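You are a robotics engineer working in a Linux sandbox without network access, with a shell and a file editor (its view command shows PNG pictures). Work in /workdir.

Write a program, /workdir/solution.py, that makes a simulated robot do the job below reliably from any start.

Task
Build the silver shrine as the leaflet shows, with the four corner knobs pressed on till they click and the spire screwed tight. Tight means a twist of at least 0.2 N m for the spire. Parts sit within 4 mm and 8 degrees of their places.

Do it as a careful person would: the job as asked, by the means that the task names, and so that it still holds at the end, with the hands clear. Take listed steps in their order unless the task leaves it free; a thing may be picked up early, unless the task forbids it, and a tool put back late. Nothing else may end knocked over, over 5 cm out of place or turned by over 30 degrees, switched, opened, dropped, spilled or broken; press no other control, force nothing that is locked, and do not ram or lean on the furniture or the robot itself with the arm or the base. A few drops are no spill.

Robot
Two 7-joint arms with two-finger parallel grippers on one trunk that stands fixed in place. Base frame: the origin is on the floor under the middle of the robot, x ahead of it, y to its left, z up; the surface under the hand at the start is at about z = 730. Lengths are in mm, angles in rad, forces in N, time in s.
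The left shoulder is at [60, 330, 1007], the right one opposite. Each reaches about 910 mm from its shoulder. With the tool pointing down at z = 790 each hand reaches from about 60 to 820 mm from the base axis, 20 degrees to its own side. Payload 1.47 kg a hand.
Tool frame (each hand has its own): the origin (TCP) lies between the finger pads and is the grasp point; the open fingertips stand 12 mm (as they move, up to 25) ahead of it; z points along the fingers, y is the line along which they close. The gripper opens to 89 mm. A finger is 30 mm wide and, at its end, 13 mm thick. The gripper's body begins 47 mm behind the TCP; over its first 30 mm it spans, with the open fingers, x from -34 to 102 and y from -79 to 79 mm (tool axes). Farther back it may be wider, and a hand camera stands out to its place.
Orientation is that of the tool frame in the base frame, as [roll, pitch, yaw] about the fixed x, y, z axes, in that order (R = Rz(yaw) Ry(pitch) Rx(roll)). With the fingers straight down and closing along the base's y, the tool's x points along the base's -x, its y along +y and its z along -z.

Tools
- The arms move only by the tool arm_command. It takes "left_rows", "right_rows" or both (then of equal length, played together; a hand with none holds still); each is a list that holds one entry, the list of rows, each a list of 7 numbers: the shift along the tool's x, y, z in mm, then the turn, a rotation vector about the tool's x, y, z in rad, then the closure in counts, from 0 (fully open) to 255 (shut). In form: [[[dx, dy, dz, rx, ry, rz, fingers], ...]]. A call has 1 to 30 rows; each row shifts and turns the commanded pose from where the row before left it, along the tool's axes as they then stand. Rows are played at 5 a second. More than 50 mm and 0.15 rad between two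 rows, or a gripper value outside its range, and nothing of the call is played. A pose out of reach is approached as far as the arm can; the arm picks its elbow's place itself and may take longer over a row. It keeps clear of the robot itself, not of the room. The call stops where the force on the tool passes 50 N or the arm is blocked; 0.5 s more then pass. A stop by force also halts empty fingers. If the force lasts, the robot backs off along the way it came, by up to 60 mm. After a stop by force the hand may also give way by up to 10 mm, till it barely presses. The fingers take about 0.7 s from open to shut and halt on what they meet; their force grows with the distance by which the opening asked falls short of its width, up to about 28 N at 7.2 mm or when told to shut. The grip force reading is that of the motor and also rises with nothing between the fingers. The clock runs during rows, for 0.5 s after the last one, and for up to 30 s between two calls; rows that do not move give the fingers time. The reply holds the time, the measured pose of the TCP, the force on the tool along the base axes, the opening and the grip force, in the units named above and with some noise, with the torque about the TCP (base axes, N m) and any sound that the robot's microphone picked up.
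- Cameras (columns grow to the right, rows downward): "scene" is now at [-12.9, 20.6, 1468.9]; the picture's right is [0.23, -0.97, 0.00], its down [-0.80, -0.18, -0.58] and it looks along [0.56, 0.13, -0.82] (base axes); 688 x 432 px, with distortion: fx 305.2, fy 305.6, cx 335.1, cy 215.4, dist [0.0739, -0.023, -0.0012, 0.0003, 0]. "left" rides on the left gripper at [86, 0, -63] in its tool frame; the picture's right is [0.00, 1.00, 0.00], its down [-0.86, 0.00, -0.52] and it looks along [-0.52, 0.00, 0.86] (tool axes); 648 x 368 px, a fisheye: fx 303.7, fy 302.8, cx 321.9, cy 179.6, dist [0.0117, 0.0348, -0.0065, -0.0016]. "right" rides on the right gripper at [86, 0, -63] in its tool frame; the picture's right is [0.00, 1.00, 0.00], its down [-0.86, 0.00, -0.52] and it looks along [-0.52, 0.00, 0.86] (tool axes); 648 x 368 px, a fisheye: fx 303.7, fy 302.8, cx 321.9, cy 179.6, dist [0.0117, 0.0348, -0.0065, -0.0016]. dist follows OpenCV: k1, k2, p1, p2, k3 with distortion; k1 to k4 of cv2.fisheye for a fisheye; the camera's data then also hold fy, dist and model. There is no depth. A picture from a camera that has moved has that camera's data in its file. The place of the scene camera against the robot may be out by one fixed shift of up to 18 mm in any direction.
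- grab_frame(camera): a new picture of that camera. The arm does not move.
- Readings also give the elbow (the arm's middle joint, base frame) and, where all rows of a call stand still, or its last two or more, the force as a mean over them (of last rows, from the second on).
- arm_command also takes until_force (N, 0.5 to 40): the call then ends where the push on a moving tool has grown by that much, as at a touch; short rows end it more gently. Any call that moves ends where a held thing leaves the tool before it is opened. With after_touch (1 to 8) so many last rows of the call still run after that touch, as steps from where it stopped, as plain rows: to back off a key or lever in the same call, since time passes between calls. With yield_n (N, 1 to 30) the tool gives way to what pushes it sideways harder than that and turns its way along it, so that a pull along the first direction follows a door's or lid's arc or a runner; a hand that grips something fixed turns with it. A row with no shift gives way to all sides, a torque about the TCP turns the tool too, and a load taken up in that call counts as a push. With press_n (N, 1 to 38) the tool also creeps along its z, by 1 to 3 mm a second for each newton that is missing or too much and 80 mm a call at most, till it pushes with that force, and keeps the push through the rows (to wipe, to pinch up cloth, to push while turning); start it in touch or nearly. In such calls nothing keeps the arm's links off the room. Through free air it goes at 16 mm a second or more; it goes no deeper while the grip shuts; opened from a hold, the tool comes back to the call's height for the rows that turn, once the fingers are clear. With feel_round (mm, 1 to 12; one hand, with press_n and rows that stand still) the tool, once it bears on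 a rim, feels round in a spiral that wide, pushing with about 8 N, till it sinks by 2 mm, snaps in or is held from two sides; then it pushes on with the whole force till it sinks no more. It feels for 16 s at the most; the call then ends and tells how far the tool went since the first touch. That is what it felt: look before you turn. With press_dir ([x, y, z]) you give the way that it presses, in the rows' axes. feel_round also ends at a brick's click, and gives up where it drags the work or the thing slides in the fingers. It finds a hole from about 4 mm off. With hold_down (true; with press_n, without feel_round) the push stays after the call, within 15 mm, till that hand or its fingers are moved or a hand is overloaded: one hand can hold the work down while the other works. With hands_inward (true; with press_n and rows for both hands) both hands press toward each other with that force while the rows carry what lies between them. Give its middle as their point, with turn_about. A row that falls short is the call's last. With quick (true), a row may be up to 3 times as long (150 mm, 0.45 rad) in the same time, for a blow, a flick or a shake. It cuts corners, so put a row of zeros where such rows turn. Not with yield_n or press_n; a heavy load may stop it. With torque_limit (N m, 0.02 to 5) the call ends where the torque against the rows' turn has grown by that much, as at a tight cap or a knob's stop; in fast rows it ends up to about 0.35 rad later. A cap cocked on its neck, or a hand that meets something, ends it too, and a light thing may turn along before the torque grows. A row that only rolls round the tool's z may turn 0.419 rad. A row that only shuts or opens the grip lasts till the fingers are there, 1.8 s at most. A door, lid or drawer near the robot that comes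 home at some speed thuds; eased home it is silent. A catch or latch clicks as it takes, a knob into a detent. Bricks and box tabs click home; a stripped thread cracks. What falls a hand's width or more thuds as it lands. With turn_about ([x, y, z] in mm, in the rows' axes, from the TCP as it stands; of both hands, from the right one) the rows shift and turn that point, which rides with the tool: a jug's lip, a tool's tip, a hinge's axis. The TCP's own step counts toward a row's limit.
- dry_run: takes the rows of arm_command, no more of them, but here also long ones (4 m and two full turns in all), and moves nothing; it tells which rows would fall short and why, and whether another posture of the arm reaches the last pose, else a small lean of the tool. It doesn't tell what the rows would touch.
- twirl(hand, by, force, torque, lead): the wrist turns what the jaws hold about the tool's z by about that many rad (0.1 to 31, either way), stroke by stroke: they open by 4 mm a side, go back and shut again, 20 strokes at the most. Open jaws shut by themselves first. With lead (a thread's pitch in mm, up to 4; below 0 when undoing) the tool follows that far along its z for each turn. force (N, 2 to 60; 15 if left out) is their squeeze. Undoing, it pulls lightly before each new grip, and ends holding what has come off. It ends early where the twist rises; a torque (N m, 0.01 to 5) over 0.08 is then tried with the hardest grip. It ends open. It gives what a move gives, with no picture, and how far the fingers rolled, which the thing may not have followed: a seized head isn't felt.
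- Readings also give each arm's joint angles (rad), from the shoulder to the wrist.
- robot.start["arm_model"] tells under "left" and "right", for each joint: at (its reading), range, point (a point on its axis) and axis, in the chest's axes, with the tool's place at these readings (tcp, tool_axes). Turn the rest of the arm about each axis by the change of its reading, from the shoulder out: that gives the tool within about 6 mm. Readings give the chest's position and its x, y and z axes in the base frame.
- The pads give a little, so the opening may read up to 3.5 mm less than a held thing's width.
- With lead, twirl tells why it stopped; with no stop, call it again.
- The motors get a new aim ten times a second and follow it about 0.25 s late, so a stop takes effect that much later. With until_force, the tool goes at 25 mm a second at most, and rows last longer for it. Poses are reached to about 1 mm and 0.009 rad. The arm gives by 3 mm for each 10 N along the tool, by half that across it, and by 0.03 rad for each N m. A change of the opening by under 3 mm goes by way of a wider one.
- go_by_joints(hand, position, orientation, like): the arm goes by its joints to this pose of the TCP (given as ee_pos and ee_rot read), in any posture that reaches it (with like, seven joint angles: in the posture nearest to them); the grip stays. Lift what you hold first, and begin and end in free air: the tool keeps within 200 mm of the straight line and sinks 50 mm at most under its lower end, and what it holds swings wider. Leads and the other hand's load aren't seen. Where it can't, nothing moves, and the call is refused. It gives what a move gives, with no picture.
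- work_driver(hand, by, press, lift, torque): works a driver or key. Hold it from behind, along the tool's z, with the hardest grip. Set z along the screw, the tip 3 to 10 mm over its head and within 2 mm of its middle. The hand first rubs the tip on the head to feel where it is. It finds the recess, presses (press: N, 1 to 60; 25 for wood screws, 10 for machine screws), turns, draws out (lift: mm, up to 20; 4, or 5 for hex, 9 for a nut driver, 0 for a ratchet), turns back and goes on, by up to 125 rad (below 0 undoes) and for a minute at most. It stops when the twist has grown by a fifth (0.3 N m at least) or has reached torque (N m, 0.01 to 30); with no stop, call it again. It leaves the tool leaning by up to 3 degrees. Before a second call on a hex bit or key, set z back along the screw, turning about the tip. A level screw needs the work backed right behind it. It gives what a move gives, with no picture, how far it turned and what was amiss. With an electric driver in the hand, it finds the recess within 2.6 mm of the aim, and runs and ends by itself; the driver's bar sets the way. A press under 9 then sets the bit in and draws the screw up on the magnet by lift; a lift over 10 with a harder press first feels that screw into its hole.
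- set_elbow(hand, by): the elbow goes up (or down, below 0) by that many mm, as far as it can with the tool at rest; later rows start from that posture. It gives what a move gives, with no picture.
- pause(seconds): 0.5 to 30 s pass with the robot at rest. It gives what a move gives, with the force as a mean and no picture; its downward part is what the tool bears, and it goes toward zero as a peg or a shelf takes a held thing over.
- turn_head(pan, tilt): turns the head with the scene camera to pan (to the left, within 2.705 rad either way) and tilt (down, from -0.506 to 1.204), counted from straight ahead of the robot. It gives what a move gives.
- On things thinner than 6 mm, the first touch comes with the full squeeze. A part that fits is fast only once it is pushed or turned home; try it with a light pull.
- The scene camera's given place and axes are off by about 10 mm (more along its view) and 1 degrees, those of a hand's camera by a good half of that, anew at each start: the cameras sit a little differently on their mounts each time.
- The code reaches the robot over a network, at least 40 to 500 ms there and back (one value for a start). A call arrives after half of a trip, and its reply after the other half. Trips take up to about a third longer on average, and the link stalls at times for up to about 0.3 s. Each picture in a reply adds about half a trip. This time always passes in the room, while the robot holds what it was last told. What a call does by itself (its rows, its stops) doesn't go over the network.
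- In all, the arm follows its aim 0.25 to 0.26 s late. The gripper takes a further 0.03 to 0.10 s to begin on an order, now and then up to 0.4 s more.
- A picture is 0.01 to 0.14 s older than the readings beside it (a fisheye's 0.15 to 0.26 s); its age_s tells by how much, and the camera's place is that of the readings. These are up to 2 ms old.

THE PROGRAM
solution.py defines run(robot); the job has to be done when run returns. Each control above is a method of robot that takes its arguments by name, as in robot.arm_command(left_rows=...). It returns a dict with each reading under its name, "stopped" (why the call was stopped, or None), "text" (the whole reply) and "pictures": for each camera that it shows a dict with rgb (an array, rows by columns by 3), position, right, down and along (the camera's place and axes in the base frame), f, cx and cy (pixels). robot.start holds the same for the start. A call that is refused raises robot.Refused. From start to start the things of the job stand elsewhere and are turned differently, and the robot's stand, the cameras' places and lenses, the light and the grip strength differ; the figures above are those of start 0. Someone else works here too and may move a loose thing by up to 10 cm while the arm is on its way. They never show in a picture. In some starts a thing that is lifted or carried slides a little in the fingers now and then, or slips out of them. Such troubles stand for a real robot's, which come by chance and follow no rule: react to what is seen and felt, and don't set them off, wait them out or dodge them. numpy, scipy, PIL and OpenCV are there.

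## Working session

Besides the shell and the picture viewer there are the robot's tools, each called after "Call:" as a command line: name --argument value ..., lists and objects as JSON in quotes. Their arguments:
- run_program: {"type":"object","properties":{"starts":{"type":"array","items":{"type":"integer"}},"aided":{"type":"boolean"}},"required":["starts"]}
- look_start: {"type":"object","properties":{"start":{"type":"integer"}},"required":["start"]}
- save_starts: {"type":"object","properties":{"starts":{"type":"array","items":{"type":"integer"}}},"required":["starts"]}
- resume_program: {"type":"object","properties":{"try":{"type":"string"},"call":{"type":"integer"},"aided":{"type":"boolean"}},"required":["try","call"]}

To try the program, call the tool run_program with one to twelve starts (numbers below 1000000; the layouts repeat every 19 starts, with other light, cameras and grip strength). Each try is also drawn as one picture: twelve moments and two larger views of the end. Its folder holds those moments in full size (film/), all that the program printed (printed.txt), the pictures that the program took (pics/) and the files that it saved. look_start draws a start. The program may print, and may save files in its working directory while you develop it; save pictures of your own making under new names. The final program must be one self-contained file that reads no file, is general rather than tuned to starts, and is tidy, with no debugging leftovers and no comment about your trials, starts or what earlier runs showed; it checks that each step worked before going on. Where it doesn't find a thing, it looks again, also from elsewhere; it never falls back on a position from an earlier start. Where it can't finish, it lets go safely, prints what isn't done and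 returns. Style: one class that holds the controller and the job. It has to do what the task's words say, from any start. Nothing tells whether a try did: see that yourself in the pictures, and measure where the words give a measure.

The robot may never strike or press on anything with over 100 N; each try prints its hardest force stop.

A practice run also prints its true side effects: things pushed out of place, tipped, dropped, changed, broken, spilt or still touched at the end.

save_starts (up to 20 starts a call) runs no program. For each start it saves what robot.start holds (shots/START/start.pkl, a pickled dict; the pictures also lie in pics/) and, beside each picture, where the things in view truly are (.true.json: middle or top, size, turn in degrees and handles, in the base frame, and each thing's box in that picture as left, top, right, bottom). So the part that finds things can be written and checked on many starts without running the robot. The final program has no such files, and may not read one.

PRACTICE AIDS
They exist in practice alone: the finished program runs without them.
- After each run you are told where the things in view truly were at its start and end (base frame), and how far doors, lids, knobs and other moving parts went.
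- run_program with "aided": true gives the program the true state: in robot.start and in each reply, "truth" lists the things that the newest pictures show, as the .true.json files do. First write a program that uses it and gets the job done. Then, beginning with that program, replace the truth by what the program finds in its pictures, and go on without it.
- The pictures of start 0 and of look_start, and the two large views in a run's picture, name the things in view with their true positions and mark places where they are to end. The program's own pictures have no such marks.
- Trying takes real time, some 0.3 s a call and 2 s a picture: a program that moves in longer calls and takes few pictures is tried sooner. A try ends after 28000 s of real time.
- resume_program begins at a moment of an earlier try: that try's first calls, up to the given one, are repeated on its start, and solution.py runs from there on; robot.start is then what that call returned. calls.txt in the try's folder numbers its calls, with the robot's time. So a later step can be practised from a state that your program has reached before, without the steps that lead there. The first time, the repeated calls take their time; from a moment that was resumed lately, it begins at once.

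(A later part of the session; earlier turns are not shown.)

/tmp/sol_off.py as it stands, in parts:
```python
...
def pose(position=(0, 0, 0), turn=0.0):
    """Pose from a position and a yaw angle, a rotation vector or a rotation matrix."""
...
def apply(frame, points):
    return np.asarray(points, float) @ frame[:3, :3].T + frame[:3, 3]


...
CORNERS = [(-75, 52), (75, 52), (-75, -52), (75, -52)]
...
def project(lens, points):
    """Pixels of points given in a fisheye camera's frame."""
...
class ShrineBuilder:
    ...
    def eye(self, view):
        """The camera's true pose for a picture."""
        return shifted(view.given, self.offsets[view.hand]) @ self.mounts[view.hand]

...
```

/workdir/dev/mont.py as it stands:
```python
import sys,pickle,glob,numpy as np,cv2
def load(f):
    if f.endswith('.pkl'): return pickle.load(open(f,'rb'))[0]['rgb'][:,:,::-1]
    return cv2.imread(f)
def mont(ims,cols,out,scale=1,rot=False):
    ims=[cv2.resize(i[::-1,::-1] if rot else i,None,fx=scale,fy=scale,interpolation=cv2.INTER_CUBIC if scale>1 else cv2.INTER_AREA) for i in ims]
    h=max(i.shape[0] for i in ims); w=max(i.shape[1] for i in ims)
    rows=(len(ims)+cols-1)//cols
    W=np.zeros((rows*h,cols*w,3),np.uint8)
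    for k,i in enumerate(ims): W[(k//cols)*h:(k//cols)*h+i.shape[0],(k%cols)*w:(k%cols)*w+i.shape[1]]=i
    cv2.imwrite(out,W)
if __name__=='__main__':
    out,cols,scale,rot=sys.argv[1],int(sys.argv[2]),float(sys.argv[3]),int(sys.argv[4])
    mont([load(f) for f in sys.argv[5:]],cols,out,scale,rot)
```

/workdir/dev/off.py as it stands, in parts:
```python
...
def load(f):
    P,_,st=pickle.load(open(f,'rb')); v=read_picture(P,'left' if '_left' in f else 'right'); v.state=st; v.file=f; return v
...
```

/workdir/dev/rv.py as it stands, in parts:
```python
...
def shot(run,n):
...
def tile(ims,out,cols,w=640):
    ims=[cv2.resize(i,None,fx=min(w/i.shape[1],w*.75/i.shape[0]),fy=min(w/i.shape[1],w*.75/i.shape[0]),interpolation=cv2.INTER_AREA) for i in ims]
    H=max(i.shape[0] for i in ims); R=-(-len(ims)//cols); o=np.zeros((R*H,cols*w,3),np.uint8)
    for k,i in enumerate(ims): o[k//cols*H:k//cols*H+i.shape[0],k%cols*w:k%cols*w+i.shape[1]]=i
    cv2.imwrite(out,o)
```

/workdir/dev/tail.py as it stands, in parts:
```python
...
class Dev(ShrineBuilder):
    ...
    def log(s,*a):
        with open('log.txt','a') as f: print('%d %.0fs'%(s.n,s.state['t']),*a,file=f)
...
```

```bash
cd /workdir; for s in 124 128; do echo == $s;  python3 dev/lg.py 028_start$s 48 | cut -c1-170; done
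```

```text
== 124
== 028_start124
  (133 223s PLAN seat left cost 1.3 lean 0.00 spare 18 [533 318 761] t0 -> [0. 8.] )
  188 304s examine p39 cushion loose 0.56 [652 368 738] t21 moved [-0.5 -0.3 -0. ] TRUE [-0.   0.5 -0.3] t25
  188 304s PLAN cushion left cost 2.7 lean 0.20 spare 18 [652 368 738] t21 -> [0. 8.] 
  223 349s   sink True [0.  0.2 2.1] calls 7 w 44.7 held TRUE [-0.4 -0.4 -0.2] t3
  (270 414s PLAN vase left cost 0.4 lean 0.00 spare 18 [585 156 759] t0 -> [ 36. -42.] )
  293 450s STOP go_by_joints stopped (left hand): the held thing left the tool; the commanded pose is now the measured one
  293 450s TROUBLE the left hand was stopped on its way: stopped (left hand): the held thing left the tool; the commanded pose is now the measured one
  294 451s STOP arm_command stopped in row 1 (left hand): the held thing left the tool; the commanded pose is now the measured one
  311 483s changed p52 2 [[409.0, 230.0, 766.0], [619.0, 167.0, 759.0], [460.0, 236.0, 780.0], [511.0, 239.0, 815.0]]
  321 499s examine p55 vase loose 0.44 [415 243 757] t93 moved [-2.5  7.7 -9.7] TRUE [0.3 0.5 0.3] t94
  321 499s PLAN vase left cost 8.2 lean -1.57 spare 8 [415 243 757] t93 -> STATION 
  367 589s examine p61 vase loose 0.43 [ 329 -114  757] t94 moved [0.1 0.5 0.3] TRUE [ 0.4  0.1 -0.1] t94
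  367 589s PLAN vase left cost 12.5 lean 1.15 spare 18 [ 329 -114  757] t94 -> [ 36. -42.] 
  (494 775s PLAN pillar left cost 0.3 lean 0.00 spare 18 [ 573 -107  765] t0 -> [-75. -52.] )
  513 803s HEARD thud
  513 803s STOP go_by_joints stopped (left hand): the held thing left the tool; the commanded pose is now the measured one
  513 803s TROUBLE the left hand was stopped on its way: stopped (left hand): the held thing left the tool; the commanded pose is now the measured one
  527 819s changed p78 2 [[502.0, 119.0, 759.0], [505.0, -100.0, 836.0]]
  537 835s examine p81 pillar loose 0.38 [509  99 754] t89 moved [-2.9 34.3 -4.5] TRUE [ 0.9 -0.9  0.5] t90
  537 835s PLAN pillar left cost 4.5 lean -1.57 spare 8 [509  99 754] t89 -> [ 75. -52.] HANDOVER
  560 890s   handover TRUE [ 0.2 -0.8 -0.3] t90
  579 926s   handed 18.9
  592 944s   sink False [ 0.6 -0.5 14.2] calls 8 w 18.9 held TRUE [-0.7 -4.4 -1.1] t5
  614 991s arm_command 
  615 992s   sink True [-1.1 -4.5  9.6] calls 10 w 18.9 held TRUE [ 0.4 -2.8 -0.7] t3
  (669 1063s PLAN pillar right cost 0.4 lean 0.00 spare 18 [ 573 -217  765] t0 -> [75. 52.] )
  700 1109s   sink True [0.8 0.7 3.6] calls 7 w 18.9 held TRUE [0.3 0.7 3.1] t0
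  (748 1167s PLAN canopy left cost 0.5 lean 0.00 spare 18 [393 343 745] t0 -> [0. 0.] )
  792 1235s   sink False [-0.9  0.3 24.2] calls 9 w 6.0 held TRUE [ 0.8  1.2 24.7] t0
  793 1237s TROUBLE the canopy did not go into its place
  (813 1266s PLAN canopy left cost 0.5 lean 0.00 spare 18 [393 344 745] t0 -> [0. 0.] )
  847 1347s   sink True [ 1.3 -0.8 12.1] calls 5 w 48.8 held TRUE [0.1 1.1 1.6] t0
  856 1360s   track p114 True 0.17 [0.17] [ 2.6 -0.4] yaw -1.2 TRUE [  5.9   2.8 -11.4] t7
  892 1432s examine p124 knob loose 0.25 [ 404 -281  740] t99 moved [ 0.  -0.5  2.1] 
  (902 1451s PLAN knob left cost 0.9 lean 0.00 spare 18 [ 307 -301  730] t0 -> [75. 52.] )
  930 1509s   glance p131 False 0.09 [-0.3  2.1  0.1] yaw 0.6
  937 1518s   track p133 True 0.16 [0.14 0.19] [ 1.4 -0.7] yaw 0.0 TRUE [  7.9   1.7 -11.4] t7
  940 1526s   track p134 True 0.16 [0.16 0.22 0.11] [ 2.  -0.6] yaw -0.0 TRUE [  9.9   1.2 -11.4] t7
  948 1545s   sink False [-0.7 -2.5  3.7] calls 6 w 18.2 held 
  968 1576s   sink False [ 0.8 -0.3  3.8] calls 9 w 18.2 held 
  988 1623s arm_command 
  989 1624s   sink False [ 0.9 -0.8  3.6] calls 10 w 18.2 held 
  990 1626s TROUBLE the knob did not go into its place
  (1010 1666s PLAN knob left cost 1.2 lean 0.00 spare 18 [ 306 -296  730] t0 -> [-75. -52.] )
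  1041 1724s   glance p145 False 0.06 [ 0.1 -1.1  0. ] yaw -0.0
  1051 1741s   sink False [ 0.7 -0.1 21.3] calls 1 w 17.9 held 
  1063 1760s   sink False [ 0.4 -0.4 21.1] calls 1 w 17.9 held 
  1075 1778s   sink False [ 0.1 -1.2 21.2] calls 1 w 17.9 held 
  1076 1779s TROUBLE the knob did not go into its place
  (1096 1817s PLAN knob left cost 1.2 lean 0.00 spare 18 [ 306 -296  730] t0 -> [-75. -52.] )
  1125 1870s   glance p158 False 0.04 [-0.  0.  0.] yaw -0.0
  1135 1888s   sink False [ 0.9  0.  20.6] calls 1 w 18.0 held 
  1147 1906s   sink False [ 0.   0.2 20.4] calls 1 w 17.7 held 
  1159 1925s   sink False [-1.3  0.6 20.4] calls 1 w 17.7 held 
  1160 1926s TROUBLE the knob did not go into its place
  (1180 1965s PLAN knob left cost 1.3 lean 0.00 spare 18 [ 308 -294  730] t0 -> [75. 52.] )
  1211 2018s   glance p171 False 0.06 [-0.3 -0.4 -0. ] yaw -0.4
  1228 2044s   sink False [-0.3 -0.5  7.3] calls 8 w 18.1 held 
  2061 3628s END cpu 523 real 5009
== 128
== 028_start128
  (126 236s PLAN seat left cost 1.6 lean 0.00 spare 18 [581 317 761] t0 -> [0. 8.] )
  159 290s   sink True [ 2.1 -0.4  1.6] calls 7 w 55.1 held TRUE [ 2.8 -0.4  2.4] t0
  (459 747s PLAN pillar right cost 0.4 lean 0.00 spare 18 [ 621 -163  765] t0 -> [75. 52.] )
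  481 780s HEARD thud
  481 780s STOP go_by_joints stopped (right hand): the held thing left the tool; the commanded pose is now the measured one
  481 780s TROUBLE the right hand was stopped on its way: stopped (right hand): the held thing left the tool; the commanded pose is now the measured one
  495 798s changed p71 2 [[577.0, 1.0, 766.0], [304.0, -131.0, 759.0], [517.0, -188.0, 773.0], [649.0, -164.0, 752.0]]
  507 820s examine p74 pillar loose 0.28 [549 -11 755] t76 moved [21.2  8.2  2. ] TRUE [-0.9  0.   1. ] t76
  507 820s PLAN pillar left cost 10.6 lean -1.36 spare 18 [549 -11 755] t76 -> [ 75. -52.] 
  528 877s   close True 16.1 of 14 TRUE [ 0.  -0.5  0.3] t76
  535 888s   glance p78 False 0.06 [-0.2  0.8 -0.1] yaw 0.1
  (597 990s PLAN canopy left cost 0.3 lean 0.00 spare 18 [411 315 746] t0 -> [0. 0.] )
  639 1066s   sink True [ 0.9 -0.4 12.8] calls 6 w 47.8 held TRUE [ 0.7 -0.6  2.4] t0
  (698 1180s PLAN knob left cost 1.6 lean 0.00 spare 18 [331 -21 745] t0 -> [-75.  52.] )
  713 1220s STOP arm_command stopped in row 1 (left hand): the force on the tool passed its limit at 53 N (the readings are from after the stop); the commanded pose is n
  729 1243s   glance p107 False 0.05 [-1.  -0.1 -0. ] yaw 0.2
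  736 1252s   track p109 False 0.10 [0.11 0.10] [0. 0.] yaw 0.0 TRUE [  5.4  12.1 -17.6] t11
  739 1261s   track p110 False 0.09 [0.11 0.09 0.07] [0. 0.] yaw 0.0 TRUE [  5.4  12.1 -17.6] t11
  763 1298s   track p116 False 0.08 [0.10 0.06 0.07 0.07 0.07 0.12] [0. 0.] yaw 0.0 TRUE [  5.4  12.1 -17.6] t11
  775 1320s   track p119 False 0.09 [0.07 0.11 0.09] [0. 0.] yaw 0.0 TRUE [  5.4  12.1 -17.6] t11
  797 1357s   track p125 False 0.06 [0.09 nan 0.05 0.06 0.05 nan] [0. 0.] yaw 0.0 TRUE [  5.4  12.1 -17.6] t11
  809 1378s   track p128 False 0.09 [0.08 0.10 0.09] [0. 0.] yaw 0.0 TRUE [  5.4  12.1 -17.6] t11
  831 1415s   track p134 False 0.09 [0.15 0.04 0.11 0.07 nan 0.12] [0. 0.] yaw 0.0 TRUE [  5.4  12.1 -17.6] t11
  843 1436s   track p137 False 0.09 [0.07 0.11 0.09] [0. 0.] yaw 0.0 TRUE [  5.4  12.1 -17.6] t11
  843 1436s TROUBLE the canopy was not found again
  (867 1485s PLAN knob left cost 1.6 lean 0.00 spare 18 [329 -19 745] t0 -> [-75.  52.] )
  898 1547s   glance p144 False 0.05 [-1.  -0.3 -0. ] yaw 0.2
  905 1557s   track p146 False 0.10 [0.08 0.11] [0. 0.] yaw 0.0 TRUE [  5.4  12.1 -17.6] t11
  908 1565s   track p147 False 0.08 [0.10 0.09 0.06] [0. 0.] yaw 0.0 TRUE [  5.4  12.1 -17.6] t11
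  930 1600s   track p153 False 0.08 [0.10 0.06 0.07 0.08 0.07 0.12] [0. 0.] yaw 0.0 TRUE [  5.4  12.1 -17.6] t11
  942 1622s   track p156 False 0.09 [0.08 0.10 0.09] [0. 0.] yaw 0.0 TRUE [  5.4  12.1 -17.6] t11
  964 1657s   track p162 False 0.06 [0.09 nan 0.06 0.05 0.05 nan] [0. 0.] yaw 0.0 TRUE [  5.4  12.1 -17.6] t11
  976 1678s   track p165 False 0.09 [0.08 0.10 0.10] [0. 0.] yaw 0.0 TRUE [  5.4  12.1 -17.6] t11
  998 1715s   track p171 False 0.08 [0.11 0.04 0.11 0.07 nan 0.11] [0. 0.] yaw 0.0 TRUE [  5.4  12.1 -17.6] t11
  1010 1736s   track p174 False 0.09 [0.07 0.10 0.09] [0. 0.] yaw 0.0 TRUE [  5.4  12.1 -17.6] t11
  1010 1736s TROUBLE the canopy was not found again
  (1034 1786s PLAN knob left cost 2.0 lean 0.00 spare 18 [331 -15 745] t0 -> [-75.  52.] )
  1067 1847s   glance p181 False 0.05 [-0.9 -0.5  0. ] yaw -0.0
  1074 1857s   track p183 False 0.09 [0.08 0.11] [0. 0.] yaw 0.0 TRUE [  5.4  12.1 -17.6] t11
  1077 1865s   track p184 False 0.08 [0.10 0.09 0.06] [0. 0.] yaw 0.0 TRUE [  5.4  12.1 -17.6] t11
  1099 1900s   track p190 False 0.08 [0.08 0.06 0.09 0.06 0.07 0.09] [0. 0.] yaw 0.0 TRUE [  5.4  12.1 -17.6] t11
  1111 1920s   track p193 False 0.09 [0.06 0.09 0.10] [0. 0.] yaw 0.0 TRUE [  5.4  12.1 -17.6] t11
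  1133 1955s   track p199 False 0.06 [0.08 nan 0.06 0.06 0.05 nan] [0. 0.] yaw 0.0 TRUE [  5.4  12.1 -17.6] t11
  1145 1976s   track p202 False 0.09 [0.06 0.10 0.10] [0. 0.] yaw 0.0 TRUE [  5.4  12.1 -17.6] t11
  1150 1988s HEARD thud
  1150 1988s STOP go_by_joints stopped (left hand): the held thing left the tool; the commanded pose is now the measured one
  1150 1988s TROUBLE the left hand was stopped on its way: stopped (left hand): the held thing left the tool; the commanded pose is now the measured one
  1181 2043s changed p207 4 [[346.0, -20.0, 752.0], [436.0, -38.0, 752.0], [436.0, -56.0, 766.0], [511.0, -149.0, 752.0]]
  1196 2072s examine p210 knob lost 0.02 [331 -15 745] t0 moved [-14.6   5.    8. ] 
  1211 2099s examine p213 knob lost 0.08 [331 -15 745] t0 moved [-104.6   23.     8. ] 
  1225 2124s examine p216 knob lost 0.08 [331 -15 745] t0 moved [-104.6   41.    -6. ] 
  1239 2149s examine p219 knob lost 0.06 [331 -15 745] t0 moved [0. 0. 0.] 
  1254 2175s found p223 knob MISSING;
  1282 2218s found p229 knob [387 442 747] t19;
  2644 4710s END cpu 652 real 5680
```

```bash
cd /workdir; cat dev/rv.py; for s in 119 128; do grep -B12 -A6 "PLAN canopy" runs/028_start$s/log.txt | cut -c1-200; done; sed -n 585,606p runs/028_start119/calls.txt | cut -c1-220
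```

```text
"""replay helpers: rebuild a builder from a saved picture"""
from off import *
def shot(run,n):
    f=glob.glob(f'/workdir/runs/{run}*/p{n:03d}_*.pkl')[0]
    P,offs,st,mounts,things=pickle.load(open(f,"rb"))
    b=blank(); b.offsets=offs or b.offsets; b.mounts=mounts; b.state=st; b.held={h:None for h in SIDE}; b.calibrated=True
    v=read_picture(P,'left' if '_left' in f else 'right'); v.state=st; v.file=f
    for name,T,state,hold in things:
        t=b.add(name,T,state); t.hold=hold
        if state=='held': b.held[v.hand]=t
    b.tray=(b.named('tray') or [None])[0]
    if b.named('platform'): b.platform=b.named('platform')[0]
    v.hands=[apply(b.tcp(h),p) for h in SIDE for p in finger_pieces(min(b.width(h),OPEN))]
    v.hands+=[apply(b.tcp(h)@t.hold,p) for h,t in b.held.items() if t for p in t.kind.pieces]
    return b,b.masked(v,v.hands,4)
def tile(ims,out,cols,w=640):
    ims=[cv2.resize(i,None,fx=min(w/i.shape[1],w*.75/i.shape[0]),fy=min(w/i.shape[1],w*.75/i.shape[0]),interpolation=cv2.INTER_AREA) for i in ims]
    H=max(i.shape[0] for i in ims); R=-(-len(ims)//cols); o=np.zeros((R*H,cols*w,3),np.uint8)
    for k,i in enumerate(ims): o[k//cols*H:k//cols*H+i.shape[0],k%cols*w:k%cols*w+i.shape[1]]=i
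    cv2.imwrite(out,o)
470 721s   sink True [0.4 0.4 2.4] calls 7 w 18.6 held TRUE [ 0.4 -0.6  2.3] t0
480 733s   track p68 True 0.32 [0.32] [-0.1 -0.4] yaw 0.0 TRUE [-1.  -1.1  0. ] t0
480 733s PLAN pillar right cost 0.4 lean 0.00 spare 18 [ 620 -271  765] t0 -> [-75.  52.]  cpu 105 real 1226
488 745s   inspect p70 True 0.28 [0.25 0.31] moved [ 0.6  0.6 -0. ] t0 TRUE [-0.5 -0.5 -0. ] t0
505 767s   glance p71 True 0.29 [ 0.2  0.4 -0. ] yaw 0.0
511 775s   sink True [ 0.5  0.6 -0.8] calls 6 w 18.5 held TRUE [-0.8  1.1 -0.4] t1
521 788s   track p72 True 0.32 [0.32] [-0.2 -0.1] yaw -0.0 TRUE [-1. -1.  0.] t0
521 788s PLAN pillar right cost 0.2 lean 0.00 spare 18 [ 619 -326  765] t0 -> [-75. -52.]  cpu 108 real 1296
530 801s   inspect p74 True 0.25 [0.34 0.16] moved [ 0.6  0.6 -0. ] t0 TRUE [ 0.  -0.5 -0. ] t0
546 822s   glance p75 True 0.21 [ 0.5  0.6 -0. ] yaw 0.2
550 829s   sink True [ 1.2  0.  -0.3] calls 4 w 18.9 held TRUE [-0.3 -0.1 -0. ] t0
560 842s   track p76 True 0.33 [0.33] [-0.2 -0.1] yaw -0.1 TRUE [-1.  -0.8  0. ] t0
560 842s PLAN canopy left cost 0.4 lean 0.00 spare 18 [430 218 745] t0 -> [0. 0.]  cpu 112 real 1366
571 863s   track p78 True 0.34 [0.35 0.34] [-0.  0.] yaw -0.1 TRUE [-1.  -0.7  0. ] t0
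582 883s   inspect p81 True 0.33 [0.32 0.38 0.29] moved [ 0.5 -0.3 -0.2] t0 TRUE [-0.9 -0.3 -0. ] t0
603 914s   sink True [ 0.7  0.4 11.8] calls 8 w 48.2 held TRUE [ 0.3 -0.2  2.9] t0
612 928s   track p82 True 0.19 [0.19] [1.  1.7] yaw 0.1 TRUE [  2.    4.5 -10. ] t7
615 933s   track p83 True 0.19 [0.19 0.19] [-0.1  0. ] yaw 0.1 TRUE [  1.9   4.5 -10. ] t7
627 961s examine p86 knob loose 0.26 [ 314 -448  740] t98 moved [ -0.1 -12.2  -3.7] 
507 820s PLAN pillar left cost 10.6 lean -1.36 spare 18 [549 -11 755] t76 -> [ 75. -52.]  cpu 165 real 1379
517 864s   inspect p77 True 0.29 [0.30 0.27 0.29] moved [-0.   0.7 -1.2] t75 TRUE [-1.   0.5  0.3] t76
528 877s   close True 16.1 of 14 TRUE [ 0.  -0.5  0.3] t76
535 888s   glance p78 False 0.06 [-0.2  0.8 -0.1] yaw 0.1
543 902s   track p80 True 0.33 [0.39 0.24] [0.1 0.1] yaw -0.0 TRUE [-0.7 -0.2  0.4] t0
547 915s   sink True [ 1.  -0.1 -1.5] calls 2 w 15.6 held TRUE [-0.3 -0.5 -1.5] t1
557 931s   track p81 True 0.32 [0.32] [-0.1  0. ] yaw 0.0 TRUE [-0.8 -0.2  0.4] t0
557 931s PLAN pillar right cost 0.2 lean 0.00 spare 18 [ 621 -218  765] t0 -> [75. 52.]  cpu 170 real 1490
567 949s   inspect p83 True 0.23 [0.30 0.17] moved [ 0.8  0.5 -0. ] t0 TRUE [-0.5  0.2 -0. ] t0
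581 968s   glance p84 True 0.25 [ 0.4  0.3 -0.1] yaw -0.0
587 977s   sink True [ 0.3  0.1 -0.2] calls 6 w 18.9 held TRUE [-1.1  0.2  0.1] t0
597 990s   track p85 True 0.32 [0.32] [-0.1 -0.5] yaw -0.0 TRUE [-0.7 -0.5  0.4] t0
597 990s PLAN canopy left cost 0.3 lean 0.00 spare 18 [411 315 746] t0 -> [0. 0.]  cpu 175 real 1578
608 1013s   track p87 True 0.31 [0.30 0.32] [0.1 0.1] yaw 0.0 TRUE [-0.6 -0.5  0.4] t0
620 1036s   inspect p90 True 0.26 [0.29 0.24 0.24] moved [ 0.3  0.  -0.6] t0 TRUE [-0.3 -0.1  0. ] t0
639 1066s   sink True [ 0.9 -0.4 12.8] calls 6 w 47.8 held TRUE [ 0.7 -0.6  2.4] t0
648 1079s   track p91 True 0.18 [0.18] [-0.1 -0.3] yaw -0.2 TRUE [ 3.4 -3.9 -9.6] t6
660 1104s examine p94 knob loose 0.25 [ 481 -132  745] t0 moved [-0.1  1.1  0. ] 
673 1128s examine p97 knob loose 0.29 [331 -21 745] t0 moved [0.  0.3 0. ] 
585 890.3 s arm_command
586 891.1 s arm_command
587 892.0 s arm_command
588 892.8 s arm_command
589 893.6 s arm_command
590 895.4 s arm_command
591 896.5 s pause
592 898.2 s arm_command
593 899.2 s arm_command
594 900.7 s arm_command
595 903.7 s go_by_joints
596 905.1 s arm_command
597 906.0 s arm_command
598 906.8 s arm_command
599 907.7 s arm_command
600 908.6 s arm_command
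601 910.0 s arm_command
602 911.4 s arm_command
603 914.2 s arm_command
604 915.3 s arm_command
605 916.4 s pause
606 920.5 s arm_command
```

```bash
cd /workdir/dev; export OMP_NUM_THREADS=1; cat off.py | head -30; python3 - <<'E'
from rv import *
ims=[]
for run,n in (('028_start119',77),('028_start119',78),('028_start119',82),('028_start128',86),('028_start128',87),('028_start128',91)):
    b,v=shot(run,n); im=v.rgb[:,:,::-1].copy()
    c=project(v.lens,apply(inv(b.eye(v)),b.platform.pose[:3,3]+np.array([0,0,80]))); x,y=int(c[0]),int(c[1])
    im=cv2.copyMakeBorder(im,200,200,200,200,0)[y+200-130:y+200+130,x+200-170:x+200+170]; ims.append(cv2.resize(im,None,fx=2,fy=2,interpolation=cv2.INTER_CUBIC))
tile(ims,'/tmp/a.png',3,w=640)
E
```

```text
"""offline harness"""
import pickle,glob,time,sys,numpy as np,cv2,os
np.set_printoptions(linewidth=200,suppress=True,precision=2)
src=''.join(open(f).read() for f in sorted(glob.glob('/workdir/src/[a-h]_*.py')))
if 'class ShrineBuilder' not in src: src=src.replace('    # ------------------------------------------------------------- the model','class ShrineBuilder:\n    # the model')
open('/tmp/sol_off.py','w').write(src); sys.path.insert(0,'/tmp'); sys.path.insert(0,'/workdir/dev')
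from sol_off import *
from mont import mont
def blank():
    b=ShrineBuilder.__new__(ShrineBuilder); b.things=[]; b.blanks=[]; b.mounts={h:np.eye(4) for h in SIDE}; b.offsets={h:np.zeros(3) for h in SIDE}; return b
def load(f):
    P,_,st=pickle.load(open(f,'rb')); v=read_picture(P,'left' if '_left' in f else 'right'); v.state=st; v.file=f; return v
def views(s,kind='*'): return [load(f) for f in sorted(glob.glob(f'/workdir/data/{s}/p*t_{kind}.pkl'))]
def truth(s): return pickle.load(open(f'/workdir/data/{s}/p001_scene_.pkl','rb'))[1]['truth']
def calibrated(s):
    b=blank(); c=pickle.load(open(f'/workdir/data/cal{s}.pkl','rb')); b.mounts={h:twist(c[h][:6]) for h in c}; return b
def draw(b,v,items,scale=3,pad=25,crop=True,gain=1.3):
    im=cv2.resize(np.clip(v.rgb[:,:,::-1]*gain,0,255).astype(np.uint8),None,fx=scale,fy=scale,interpolation=cv2.INTER_CUBIC); U=[]
    for shape,T in items:
        seen=inv(b.eye(v))@T
        for m,E in [(m,outline(p,seen)) for m,p in shape.skins.items()]+([(None,shape.holes)] if shape.holes is not None else []):
            if not len(E): continue
            uv,n,off,s,vis=find_edges(v,seen,E,m,1.2); U.append(uv)
            for a,o,w in zip(uv,off,s): cv2.circle(im,tuple(((a+.5)*scale-.5).round().astype(int).tolist()),1 if scale>3 else 0,(0,255,0) if w>.1 and abs(o)<1 else (255,0,255),-1)
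    if crop and U:
        U=np.vstack(U); a=np.maximum(U.min(0)-pad,0).astype(int)*scale; c=np.maximum((U.max(0)+pad).astype(int)*scale,a+5); im=im[a[1]:c[1],a[0]:c[0]]
        if not im.size: im=np.zeros((5,5,3),np.uint8)
    return im
def tcp(st,h): return pose(st[h+'_ee_pos'],Rotation.from_euler('xyz',st[h+'_ee_rot']).as_matrix())
def fingers(b,v): return b.masked(v,[apply(tcp(v.state,v.hand),p) for p in finger_pieces(v.state[v.hand+'_width'])],4)
```

View /tmp/a.png

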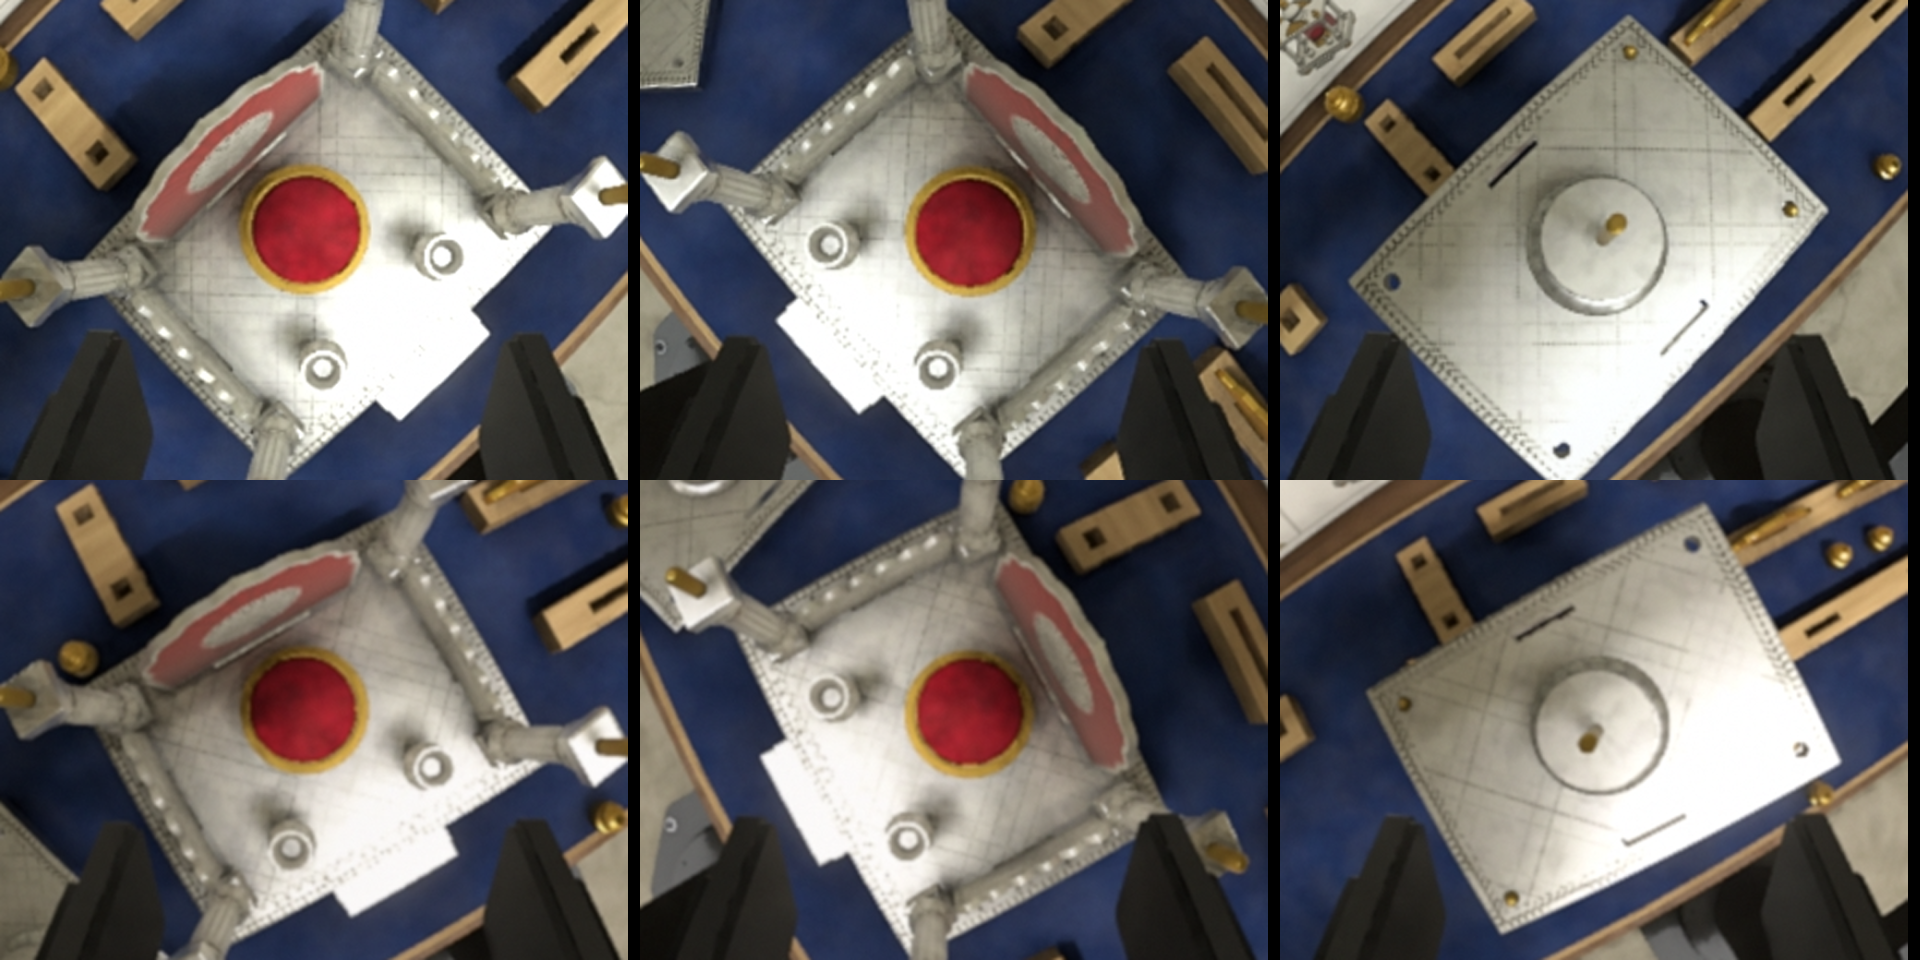

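```bash
cd /workdir/dev; export OMP_NUM_THREADS=1; python3 - <<'E'
from rv import *
import re
for d in sorted(glob.glob('/workdir/runs/028_*')+glob.glob('/workdir/runs/026_*')):
    L=open(d+'/log.txt').read()
    m=re.search(r'PLAN canopy.*\n.*track p(\d+)(?:.*\n)*?.*sink (.*) calls',L)
    if not m: continue
    f=glob.glob(f'{d}/p{int(m[1]):03d}_*')[0]; P,offs,st,mounts,things=pickle.load(open(f,'rb'))
    T=st['truth']; pl=[t for t in T if t['name']=='shrine platform'][0]
    if d.endswith('105') and '028' in d: print(pl,[t for t in T if t['name']=='pillar'][0])
    F=[t[1] for t in things if t[0]=='platform'][0]
    out=[]
    for t in T:
        if t['name']=='pillar':
            q=apply(inv(F),t['centre']); c=min(CORNERS,key=lambda c:norm(q[:2]-c)); out.append('%s t%s'%(np.round(q-np.r_[c,55],1),t['tilt']))
    print(d[-12:],m[2],' '.join(out))
E
```

```text
026_start105 True [0.6 0.4 0.6] [-0.  -0.4  0. ] t0 [ 0.3 -0.  -0.1] t0 [ 0.3 -0.6  0.1] t0 [-0.1 -0.1  0.1] t0
026_start115 True [ 0.7 -0.6  1.2] [-0.1 -1.  -0.3] t0 [-0.2 -0.4 -0.4] t0 [ 0.3 -1.2  0.4] t0 [ 0.4 -1.5  0.3] t0
026_start119 True [1.  0.4 0.6] [-1.8  1.7  0. ] t0 [-0.8  0.7 -0. ] t0 [-0.8  1.3 -0.3] t0 [-0.8  0.3 -0.3] t0
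026_start120 True [0.1 0.5 0.3] [ 0.1 -0.9 -0.1] t0 [-0.3 -0.   0.1] t0 [-0.3  0.1 -0.1] t0 [ 0.1 -0.   0.1] t0
026_start121 True [ 0.2 -0.5 -0.7] [-0.2 -1.1 -0.6] t0 [-0.2 -1.1 -0.6] t0 [-0.2 -1.1 -0.6] t0 [-0.2 -0.1 -0.6] t0
026_start123 True [-0.5 -0.   1.1] [0.3 1.1 0.2] t0 [-1.2  0.8  0.2] t0 [-1.2  0.1  0.2] t0 [0.3 0.8 0.1] t0
026_start125 True [ 0.4 -0.2  0.2] [ 0.1  1.6 -0.2] t0 [-0.1  0.8 -0.2] t0 [-0.6  0.5 -0.4] t0 [-1.3  0.8 -0.4] t0
026_start126 True [ 0.3  0.5 -0.2] [-0.3 -0.3 -0.1] t0 [-1.   0.7 -0. ] t0 [-0.3 -0.7 -0.2] t0 [ 0.   0.3 -0.2] t0
026_start127 True [1.5 1.1 1.6] [-0.9 -0.5  0.3] t0 [-0.7 -0.3  0.3] t0 [-0.7 -0.5  0.3] t0 [-0.9 -0.3  0.3] t0
026_start128 True [ 0.3 -0.   0.1] [-0.8  0.6 -0.5] t0 [-0.8  0.7 -0.3] t0 [-0.7 -0.4 -0.5] t0 [-0.7  0.7 -0.4] t0
{'name': 'shrine platform', 'centre': [377.0, 91.0, 763.0], 'size': [190.0, 172.0, 36.0], 'yaw': 174.0, 'tilt': 0, 'foot_top_z': [745.0, 781.0]} {'name': 'pillar', 'centre': [445.0, 20.0, 836.0], 'size': [19.0, 19.0, 140.0], 'yaw': -96.0, 'tilt': 0, 'foot_top_z': [766.0, 906.0]}
028_start105 True [ 0.3  0.1 -0.3] [ 0.2 -0.5 -0. ] t0 [ 0.4 -0.1 -0.1] t0 [ 0.4 -0.8 -0. ] t0 [ 0.  -0.3  0. ] t0
028_start114 True [ 0.4  0.3 -0.3] [-0.1 -1.   0.3] t0 [-0.4 -1.1  0. ] t0 [-1.4 -1.2 -0. ] t0 [-0.1 -0.1  0.2] t0
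028_start115 True [ 0.3  0.1 -0.2] [-0.1 -1.4 -0.5] t0 [-0.2 -1.  -0.4] t0 [ 0.4 -1.6  0.2] t0 [ 0.1 -0.2  0.3] t0
028_start117 True [1.4 0.2 0.5] [0.5 0.4 0.4] t0 [0.1 0.4 0.3] t0 [0.5 1.1 0.3] t0 [0.1 1.1 0.2] t0
028_start119 True [ 0.7  0.4 11.8] [-0.7  0.5  0.1] t0 [-0.4  0.5 -0.2] t0 [-0.7  1.5 -0.2] t0 [-1.4  0.5  0.1] t0
028_start122 True [ 1.  -0.3  3.9] [-0.9  0.3 -0.1] t0 [ 0.3  0.3 -0. ] t0 [0.1 0.5 0.2] t0 [0.3 0.5 0.3] t0
028_start123 True [-0.8  0.3  0.6] [-1.1  1.   0.2] t0 [ 0.4 -0.   0.2] t0 [-0.1  0.2  0.3] t0 [0.4 0.2 0.3] t0
028_start124 False [-0.9  0.3 24.2] [0.5 0.7 0.2] t0 [ 0.5 -0.1  0.4] t0 [0.3 0.3 0.4] t0 [ 0.3 -0.5  0.6] t0
028_start126 True [-0.4  0.5 -0.3] [-0.6 -0.3  0.2] t0 [ 0.1 -0.7  0. ] t0 [-0.9 -0.3  0.1] t0 [-0.6  0.3  0.1] t0
028_start127 True [ 1.  -0.1  0.7] [-0.5 -0.6  0.4] t0 [-0.6  0.3  0.4] t0 [-0.6 -0.6  0.3] t0 [-1.5 -0.7  0.4] t0
028_start128 True [ 0.9 -0.4 12.8] [-0.7  0.6 -0.4] t0 [-0.5  0.6 -0.5] t0 [-0.5  0.8 -0.3] t0 [-0.7  0.8 -0.3] t0
```

```bash
cd /workdir; python3 dev/lg.py 028_start126 44 | cut -c1-190;  python3 dev/lg.py 028_start122 40 | cut -c1-190; sed -n 1418,1424p runs/028_start126/calls.txt | cut -c1-300
```

```text
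== 028_start126
  (312 496s PLAN railing right cost 0.8 lean 0.00 spare 18 [ 434 -308  764] t0 -> [-75.   0.] )
  343 538s   sink True [-0.5  0.6  2.7] calls 7 w 4.0 held TRUE [-0.  -0.4  3.5] t0
  (469 719s PLAN pillar right cost 0.4 lean 0.00 spare 18 [ 613 -336  765] t0 -> [ 75. -52.] )
  494 754s   sink False [ 0.2 -0.5 25.1] calls 1 w 5.8 held TRUE [-2.2  0.2 24.3] t1
  510 777s   sink False [-0.7 -0.  39.4] calls 1 w 5.8 held TRUE [ 1.5  0.1 24.5] t4
  526 799s   sink False [ 0.8 -0.4 39.4] calls 1 w 5.8 held TRUE [ 5.2 -0.9 23.8] t6
  527 800s TROUBLE the pillar did not go into its place
  548 831s examine p78 pillar loose 0.35 [ 636 -338  768] t106 moved [  70.2  -20.2 -106.1] TRUE [-0.5  0.  -0. ] t106
  548 831s PLAN pillar right cost 3.0 lean 1.57 spare 18 [ 636 -338  768] t106 -> [-75.  52.] HANDOVER
  569 888s   close True 18.6 of 20 TRUE [-0.6  1.   0.9] t106
  571 890s   handover TRUE [-0.4  0.1  0.2] t106
  590 922s   handed 18.7
  (826 1292s PLAN knob right cost 1.2 lean 0.00 spare 18 [ 481 -370  745] t0 -> [ 75. -52.] )
  863 1347s HEARD pop
  863 1347s TROUBLE a knob did not click
  924 1444s PLAN knob right cost 3.7 lean -0.20 spare 18 [591 -74 745] t0 -> [-75.  52.] 
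  (1053 1630s PLAN dome left cost 0.8 lean 0.00 spare 18 [606 321 745] t0 -> [0. 0.] )
  1074 1670s HEARD thud
  1074 1670s STOP arm_command stopped in row 6 (left hand): the held thing left the tool; the commanded pose is now the measured one
  1074 1670s TROUBLE the left hand was stopped on its way: stopped in row 6 (left hand): the held thing left the tool; the commanded pose is now the measured one
  1102 1717s changed p150 4 [[649.0, 332.0, 752.0], [619.0, 302.0, 780.0]]
  1112 1731s examine p153 dome lost 0.17 [606 321 745] t0 moved [-43.5 -10.4  14.1] TRUE [-2.3  7.4 -8.9] t77
  1122 1752s examine p156 dome loose 0.38 [604 333 770] t77 moved [-11.1  11.4  -5.1] TRUE [ 0.1 -0.8 -0.1] t77
  1122 1752s PLAN dome left cost 6.6 lean 0.90 spare 18 [604 333 770] t77 -> [0. 0.] 
  1145 1788s STOP arm_command stopped in row 2 (left hand): the held thing left the tool; the commanded pose is now the measured one
  1145 1788s TROUBLE the dome did not come up
  1174 1831s changed p163 4 [[628.0, 362.0, 738.0]]
  1186 1849s examine p166 dome loose 0.35 [591 348 779] t125 moved [-22.1 -22.6  29.1] TRUE [0.1 0.2 1.1] t125
  1186 1849s PLAN dome left cost 18.6 lean -1.36 spare 8 [591 348 779] t125 -> [0. 0.] 
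  1212 1890s REFUSED go_by_joints it found no way there; nothing moved
  1218 1902s   glance p170 False 0.10 [ 0.6 -0.  -0.1] yaw -0.0
  1226 1914s REFUSED go_by_joints it found no way there; nothing moved
  1236 1936s   sink False [ 0.3 -0.  50.1] calls 6 w 54.6 held TRUE [-4.  -0.1  0.6] t3
  1241 1940s REFUSED go_by_joints it found no way there; nothing moved
  1242 1940s REFUSED go_by_joints it found no way there; nothing moved
  1282 1999s REFUSED go_by_joints it found no way there; nothing moved
  1296 2028s STOP arm_command stopped in row 2 (left hand): the held thing left the tool; the commanded pose is now the measured one
  1296 2028s arm_command ; stopped in row 2 (left hand): the held thing left the tool; the commanded pose is now the measured one
  1297 2029s   sink True [-1.2  0.5 44. ] calls 11 w 5.8 held TRUE [-10.3   0.7   1.6] t4
  (1318 2062s PLAN spire left cost 0.4 lean 0.00 spare 18 [675 272 745] t0 -> [0. 0.] )
  1339 2096s STOP arm_command stopped in row 2 (left hand): the held thing left the tool; the commanded pose is now the measured one
  1339 2096s TROUBLE the spire did not come up
  1365 2135s changed p193 4 []
  (1376 2152s PLAN spire left cost 0.4 lean 0.00 spare 18 [676 271 745] t0 -> [0. 0.] )
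  1426 2495s TROUBLE the spire is not tight
  1440 2514s examine p203 spire loose 0.18 [460 -13 964] t0 moved [-0.3  0.3  0.2] 
  1440 2514s PLAN spire right cost 0.3 lean 0.00 spare 18 [460 -13 964] t0 -> STATION 
  1462 2554s HEARD pop
  1463 2557s HEARD pop, pop
  1463 2557s STOP arm_command stopped in row 10 (right hand): the force on the tool passed its limit at 62 N (the readings are from after the stop); the commanded pose is
  1589 2794s END cpu 362 real 4952
== 028_start122
  (93 141s PLAN arch left cost 1.1 lean 0.00 spare 18 [682   8 765] t0 -> [ 0. 52.] )
  112 194s TROUBLE the arch did not come up
  113 195s STOP arm_command stopped in row 1 (left hand): the held thing left the tool; the commanded pose is now the measured one
  120 203s changed p30 1 []
  (415 666s PLAN pillar right cost 0.4 lean 0.00 spare 18 [ 672 -102  765] t0 -> [ 75. -52.] )
  449 719s   sink False [ 1.4  0.8 18.9] calls 8 w 6.0 held TRUE [-0.8  0.1 18.8] t0
  465 742s   sink False [-0.1  0.8 33.6] calls 1 w 6.0 held TRUE [ 2.6  0.2 18.5] t3
  481 765s   sink False [ 0.8 -0.6 33.5] calls 1 w 6.0 held TRUE [ 4.6 -0.1 18.5] t4
  482 766s TROUBLE the pillar did not go into its place
  503 798s examine p76 pillar loose 0.33 [668 -88 776] t101 moved [-10.6  67.9 -88.7] TRUE [-0.3  0.3 -0.4] t102
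  503 798s PLAN pillar right cost 2.8 lean 1.57 spare 18 [668 -88 776] t101 -> [-75.  52.] HANDOVER
  527 860s   handover TRUE [-0.9  0.2  0.5] t102
  542 889s   handed 18.8
  (686 1087s PLAN canopy left cost 0.3 lean 0.00 spare 18 [484 278 745] t0 -> [0. 0.] )
  721 1147s HEARD thud
  721 1147s STOP arm_command stopped in row 5 (left hand): the held thing left the tool; the commanded pose is now the measured one
  721 1147s TROUBLE the left hand was stopped on its way: stopped in row 5 (left hand): the held thing left the tool; the commanded pose is now the measured one
  751 1197s changed p102 4 []
  (760 1210s PLAN canopy left cost 0.3 lean 0.00 spare 18 [482 280 745] t0 -> [0. 0.] )
  802 1302s   sink True [ 1.  -0.3  3.9] calls 8 w 47.4 held TRUE [ 0.4 -0.6  3.6] t0
  953 1585s PLAN knob left cost 4.0 lean -0.20 spare 8 [636  55 745] t0 -> [-75.  52.] 
  998 1651s PLAN knob left cost 5.2 lean 0.20 spare 18 [ 521 -103  745] t0 -> [-75. -52.] 
  1190 1927s PLAN spire left cost 2.1 lean 0.00 spare 18 [682 436 730] t0 -> STATION 
  (1236 2000s PLAN spire left cost 0.3 lean 0.00 spare 18 [559 348 745] t0 -> [0. 0.] )
  1278 2268s STOP twirl the twist at the wrist rose to the torque asked for
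  1278 2268s twirl ; fingers rolled: 13.491; strokes: 8; stopped: the twist at the wrist rose to the torque asked for
  1299 2307s END cpu 423 real 4225
1418 2489.6 s arm_command
1419 2491.0 s arm_command
1420 2492.1 s pause
1421 2495.0 s arm_command
1422 2496.2 s arm_command
1423 2498.0 s go_by_joints
1424 2499.3 s arm_command
```

```bash
cd /workdir; for s in 115 117; do grep "real\|twirl" runs/028_start$s/log.txt | tail -7 | cut -c1-150; done; sed -n 1056,1062p runs/028_start115/calls.txt;  sed -n 1064,1071p runs/028_start117/calls.txt; grep -h -i "twirl" runs/02[0-7]*/log.txt | cut -c1-200 | head; cat runs/028_start126/log.txt | grep -B3 -A6 "a knob did not click" | cut -c1-200
```

```text
867 1366s PLAN gable right cost 1.8 lean 0.00 spare 18 [ 524 -141  765] t0 -> [ 0. 52.]  cpu 180 real 2110
922 1446s PLAN dome left cost 1.2 lean 0.00 spare 18 [673 484 746] t6 -> [0. 0.]  cpu 190 real 2212
973 1534s PLAN spire left cost 2.6 lean 0.00 spare 18 [553 543 730] t0 -> STATION  cpu 203 real 2312
1018 1605s PLAN spire left cost 0.3 lean 0.00 spare 18 [523 451 745] t0 -> [0. 0.]  cpu 210 real 2374
1058 1732s twirl ; fingers rolled: 17.0; strokes: 7
1059 1732s REFUSED twirl the controller broke the call off; the robot may have moved
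1168 1991s END cpu 250 real 3812
972 1854s PLAN dome left cost 0.9 lean 0.00 spare 18 [463 325 745] t0 -> [0. 0.]  cpu 222 real 2464
1025 1955s PLAN spire right cost 0.4 lean 0.00 spare 18 [573 124 745] t0 -> [0. 0.]  cpu 231 real 2580
1066 2110s twirl fingers rolled: 17.0; strokes: 7
1067 2128s STOP twirl it has come off its thread and is still held
1067 2128s twirl heard: pop, pop; fingers rolled: 1.047; strokes: 2; stopped: it has come off its thread and is still held
1068 2128s REFUSED twirl the controller broke the call off; the robot may have moved
1205 2482s END cpu 268 real 4109
1056 1668.9 s arm_command
1057 1671.1 s arm_command
1058 1732.4 s twirl
1059 1783.8 s arm_command
1060 1784.9 s pause
1061 1786.9 s arm_command
1062 1787.8 s arm_command
1064 2045.1 s arm_command
1065 2047.6 s arm_command
1066 2109.5 s twirl
1067 2128.1 s twirl
1068 2172.7 s arm_command
1069 2174.2 s pause
1070 2176.4 s arm_command
1071 2181.5 s go_by_joints
1718 3031s twirl ]; fingers rolled: 18.5; strokes: 7
1719 3090s twirl ]; fingers rolled: 14.992; strokes: 6
1720 3106s twirl ]; fingers rolled: 3.002; strokes: 2
1721 3132s twirl ]; fingers rolled: 3.002; strokes: 3
1454 2544s twirl ; fingers rolled: 19.548; strokes: 7
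1455 2606s twirl ; fingers rolled: 14.992; strokes: 6
1456 2628s twirl ; fingers rolled: 3.002; strokes: 3
1457 2644s STOP twirl the twist at the wrist rose to the torque asked for
1457 2644s twirl ; fingers rolled: 0.96; strokes: 2; stopped: the twist at the wrist rose to the torque asked for
854 1334s   glance p119 True 0.21 [ 0.2  0.2 -0. ] yaw 0.1
860 1342s   sink True [-1.  -0.3 -1.9] calls 6 w 17.7 held 
863 1347s HEARD pop
863 1347s TROUBLE a knob did not click
886 1383s examine p122 knob loose 0.27 [ 483 -370  745] t0 moved [1.1 0.1 2. ] 
886 1383s PLAN knob right cost 1.2 lean 0.00 spare 18 [ 483 -370  745] t0 -> [ 75. -52.]  cpu 226 real 2254
898 1408s   inspect p125 True 0.26 [0.24 0.32 0.22] moved [-0.3  0.3 -0. ] t0 
913 1427s   glance p126 True 0.21 [-0.3 -0.7  0. ] yaw 0.4
915 1432s HEARD snap
915 1432s   sink True [ 0.3 -0.2 -0.1] calls 2 w 18.0 held 
```

```bash
cd /workdir; sed -n '/PLAN canopy/,/PLAN gable/p' runs/028_start126/log.txt | cut -c1-170 | grep -v "inspect\|examine"; grep -h "HEARD" runs/02[2-8]*/log.txt | cut -d' ' -f3- | sort | uniq -c; for d in runs/022*; do echo $d; grep -B1 -A1 "HEARD pop" $d/log.txt | cut -c1-150 | head -12; done
```

```text
653 1010s PLAN canopy right cost 0.5 lean 0.00 spare 18 [399 225 745] t0 -> [0. 0.]  cpu 174 real 1720
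661 1022s   track p89 True 0.33 [0.32 0.33] [ 0.2 -0.1] yaw 0.0 TRUE [-0.4 -0.6 -0.1] t0
693 1069s   sink True [-0.4  0.5 -0.3] calls 7 w 47.4 held TRUE [-0.  -0.3 -0.1] t0
702 1081s   track p93 True 0.39 [0.39] [-0.4  0.2] yaw -0.1 TRUE [ 0.4 -0.8 -0.1] t0
747 1163s PLAN knob right cost 0.8 lean 0.00 spare 18 [ 563 -305  745] t0 -> [75. 52.]  cpu 205 real 1964
775 1215s   glance p109 True 0.27 [0.3 0.5 0.3] yaw -0.1
777 1219s HEARD snap
777 1219s   sink True [0.5 0.1 0.2] calls 2 w 18.0 held 
786 1231s   track p110 True 0.39 [0.39] [0.1 0.1] yaw -0.2 TRUE [-0.4 -0.3 -0.1] t0
786 1231s PLAN knob right cost 1.2 lean 0.00 spare 18 [ 471 -254  745] t0 -> [-75. -52.]  cpu 213 real 2065
811 1272s   glance p114 True 0.21 [-0.3  0.6 -0.3] yaw -0.1
817 1281s HEARD snap
817 1281s   sink True [ 0.8 -0.1  0.1] calls 6 w 17.7 held 
826 1292s   track p115 True 0.38 [0.38] [ 0.3 -0.2] yaw -0.0 TRUE [-0.3 -0.3 -0.1] t0
826 1292s PLAN knob right cost 1.2 lean 0.00 spare 18 [ 481 -370  745] t0 -> [ 75. -52.]  cpu 218 real 2128
854 1334s   glance p119 True 0.21 [ 0.2  0.2 -0. ] yaw 0.1
860 1342s   sink True [-1.  -0.3 -1.9] calls 6 w 17.7 held 
863 1347s HEARD pop
863 1347s TROUBLE a knob did not click
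886 1383s PLAN knob right cost 1.2 lean 0.00 spare 18 [ 483 -370  745] t0 -> [ 75. -52.]  cpu 226 real 2254
913 1427s   glance p126 True 0.21 [-0.3 -0.7  0. ] yaw 0.4
915 1432s HEARD snap
915 1432s   sink True [ 0.3 -0.2 -0.1] calls 2 w 18.0 held 
924 1444s   track p127 True 0.37 [0.37] [-0.1 -0.5] yaw 0.1 TRUE [-0.5 -0.  -0.1] t0
924 1444s PLAN knob right cost 3.7 lean -0.20 spare 18 [591 -74 745] t0 -> [-75.  52.]  cpu 229 real 2305
951 1483s   glance p131 True 0.18 [ 0.3  0.4 -0.3] yaw 0.1
957 1490s HEARD snap
957 1490s   sink True [1.  0.1 0.1] calls 6 w 18.2 held 
966 1502s   track p132 True 0.38 [0.38] [ 0.  -0.3] yaw 0.1 TRUE [-0.3 -0.1 -0.1] t0
966 1502s PLAN gable right cost 1.9 lean 0.00 spare 18 [ 514 -309  765] t0 -> [ 0. 52.]  cpu 233 real 2356
     13 HEARD pop
      6 HEARD pop, pop
     50 HEARD snap
      2 HEARD snap, snap
     12 HEARD thud
      2 HEARD thud, thud, thud
      1 HEARD thud, thud, thud, thud
runs/022_start100
1723 3136s TROUBLE the spire is not tight
1727 3147s HEARD pop, pop
1746 3178s examine p308 spire lost 0.05 [676   8 742] t0 moved [0. 0. 0.] 
runs/022_start105
runs/022_start114
runs/022_start15
```

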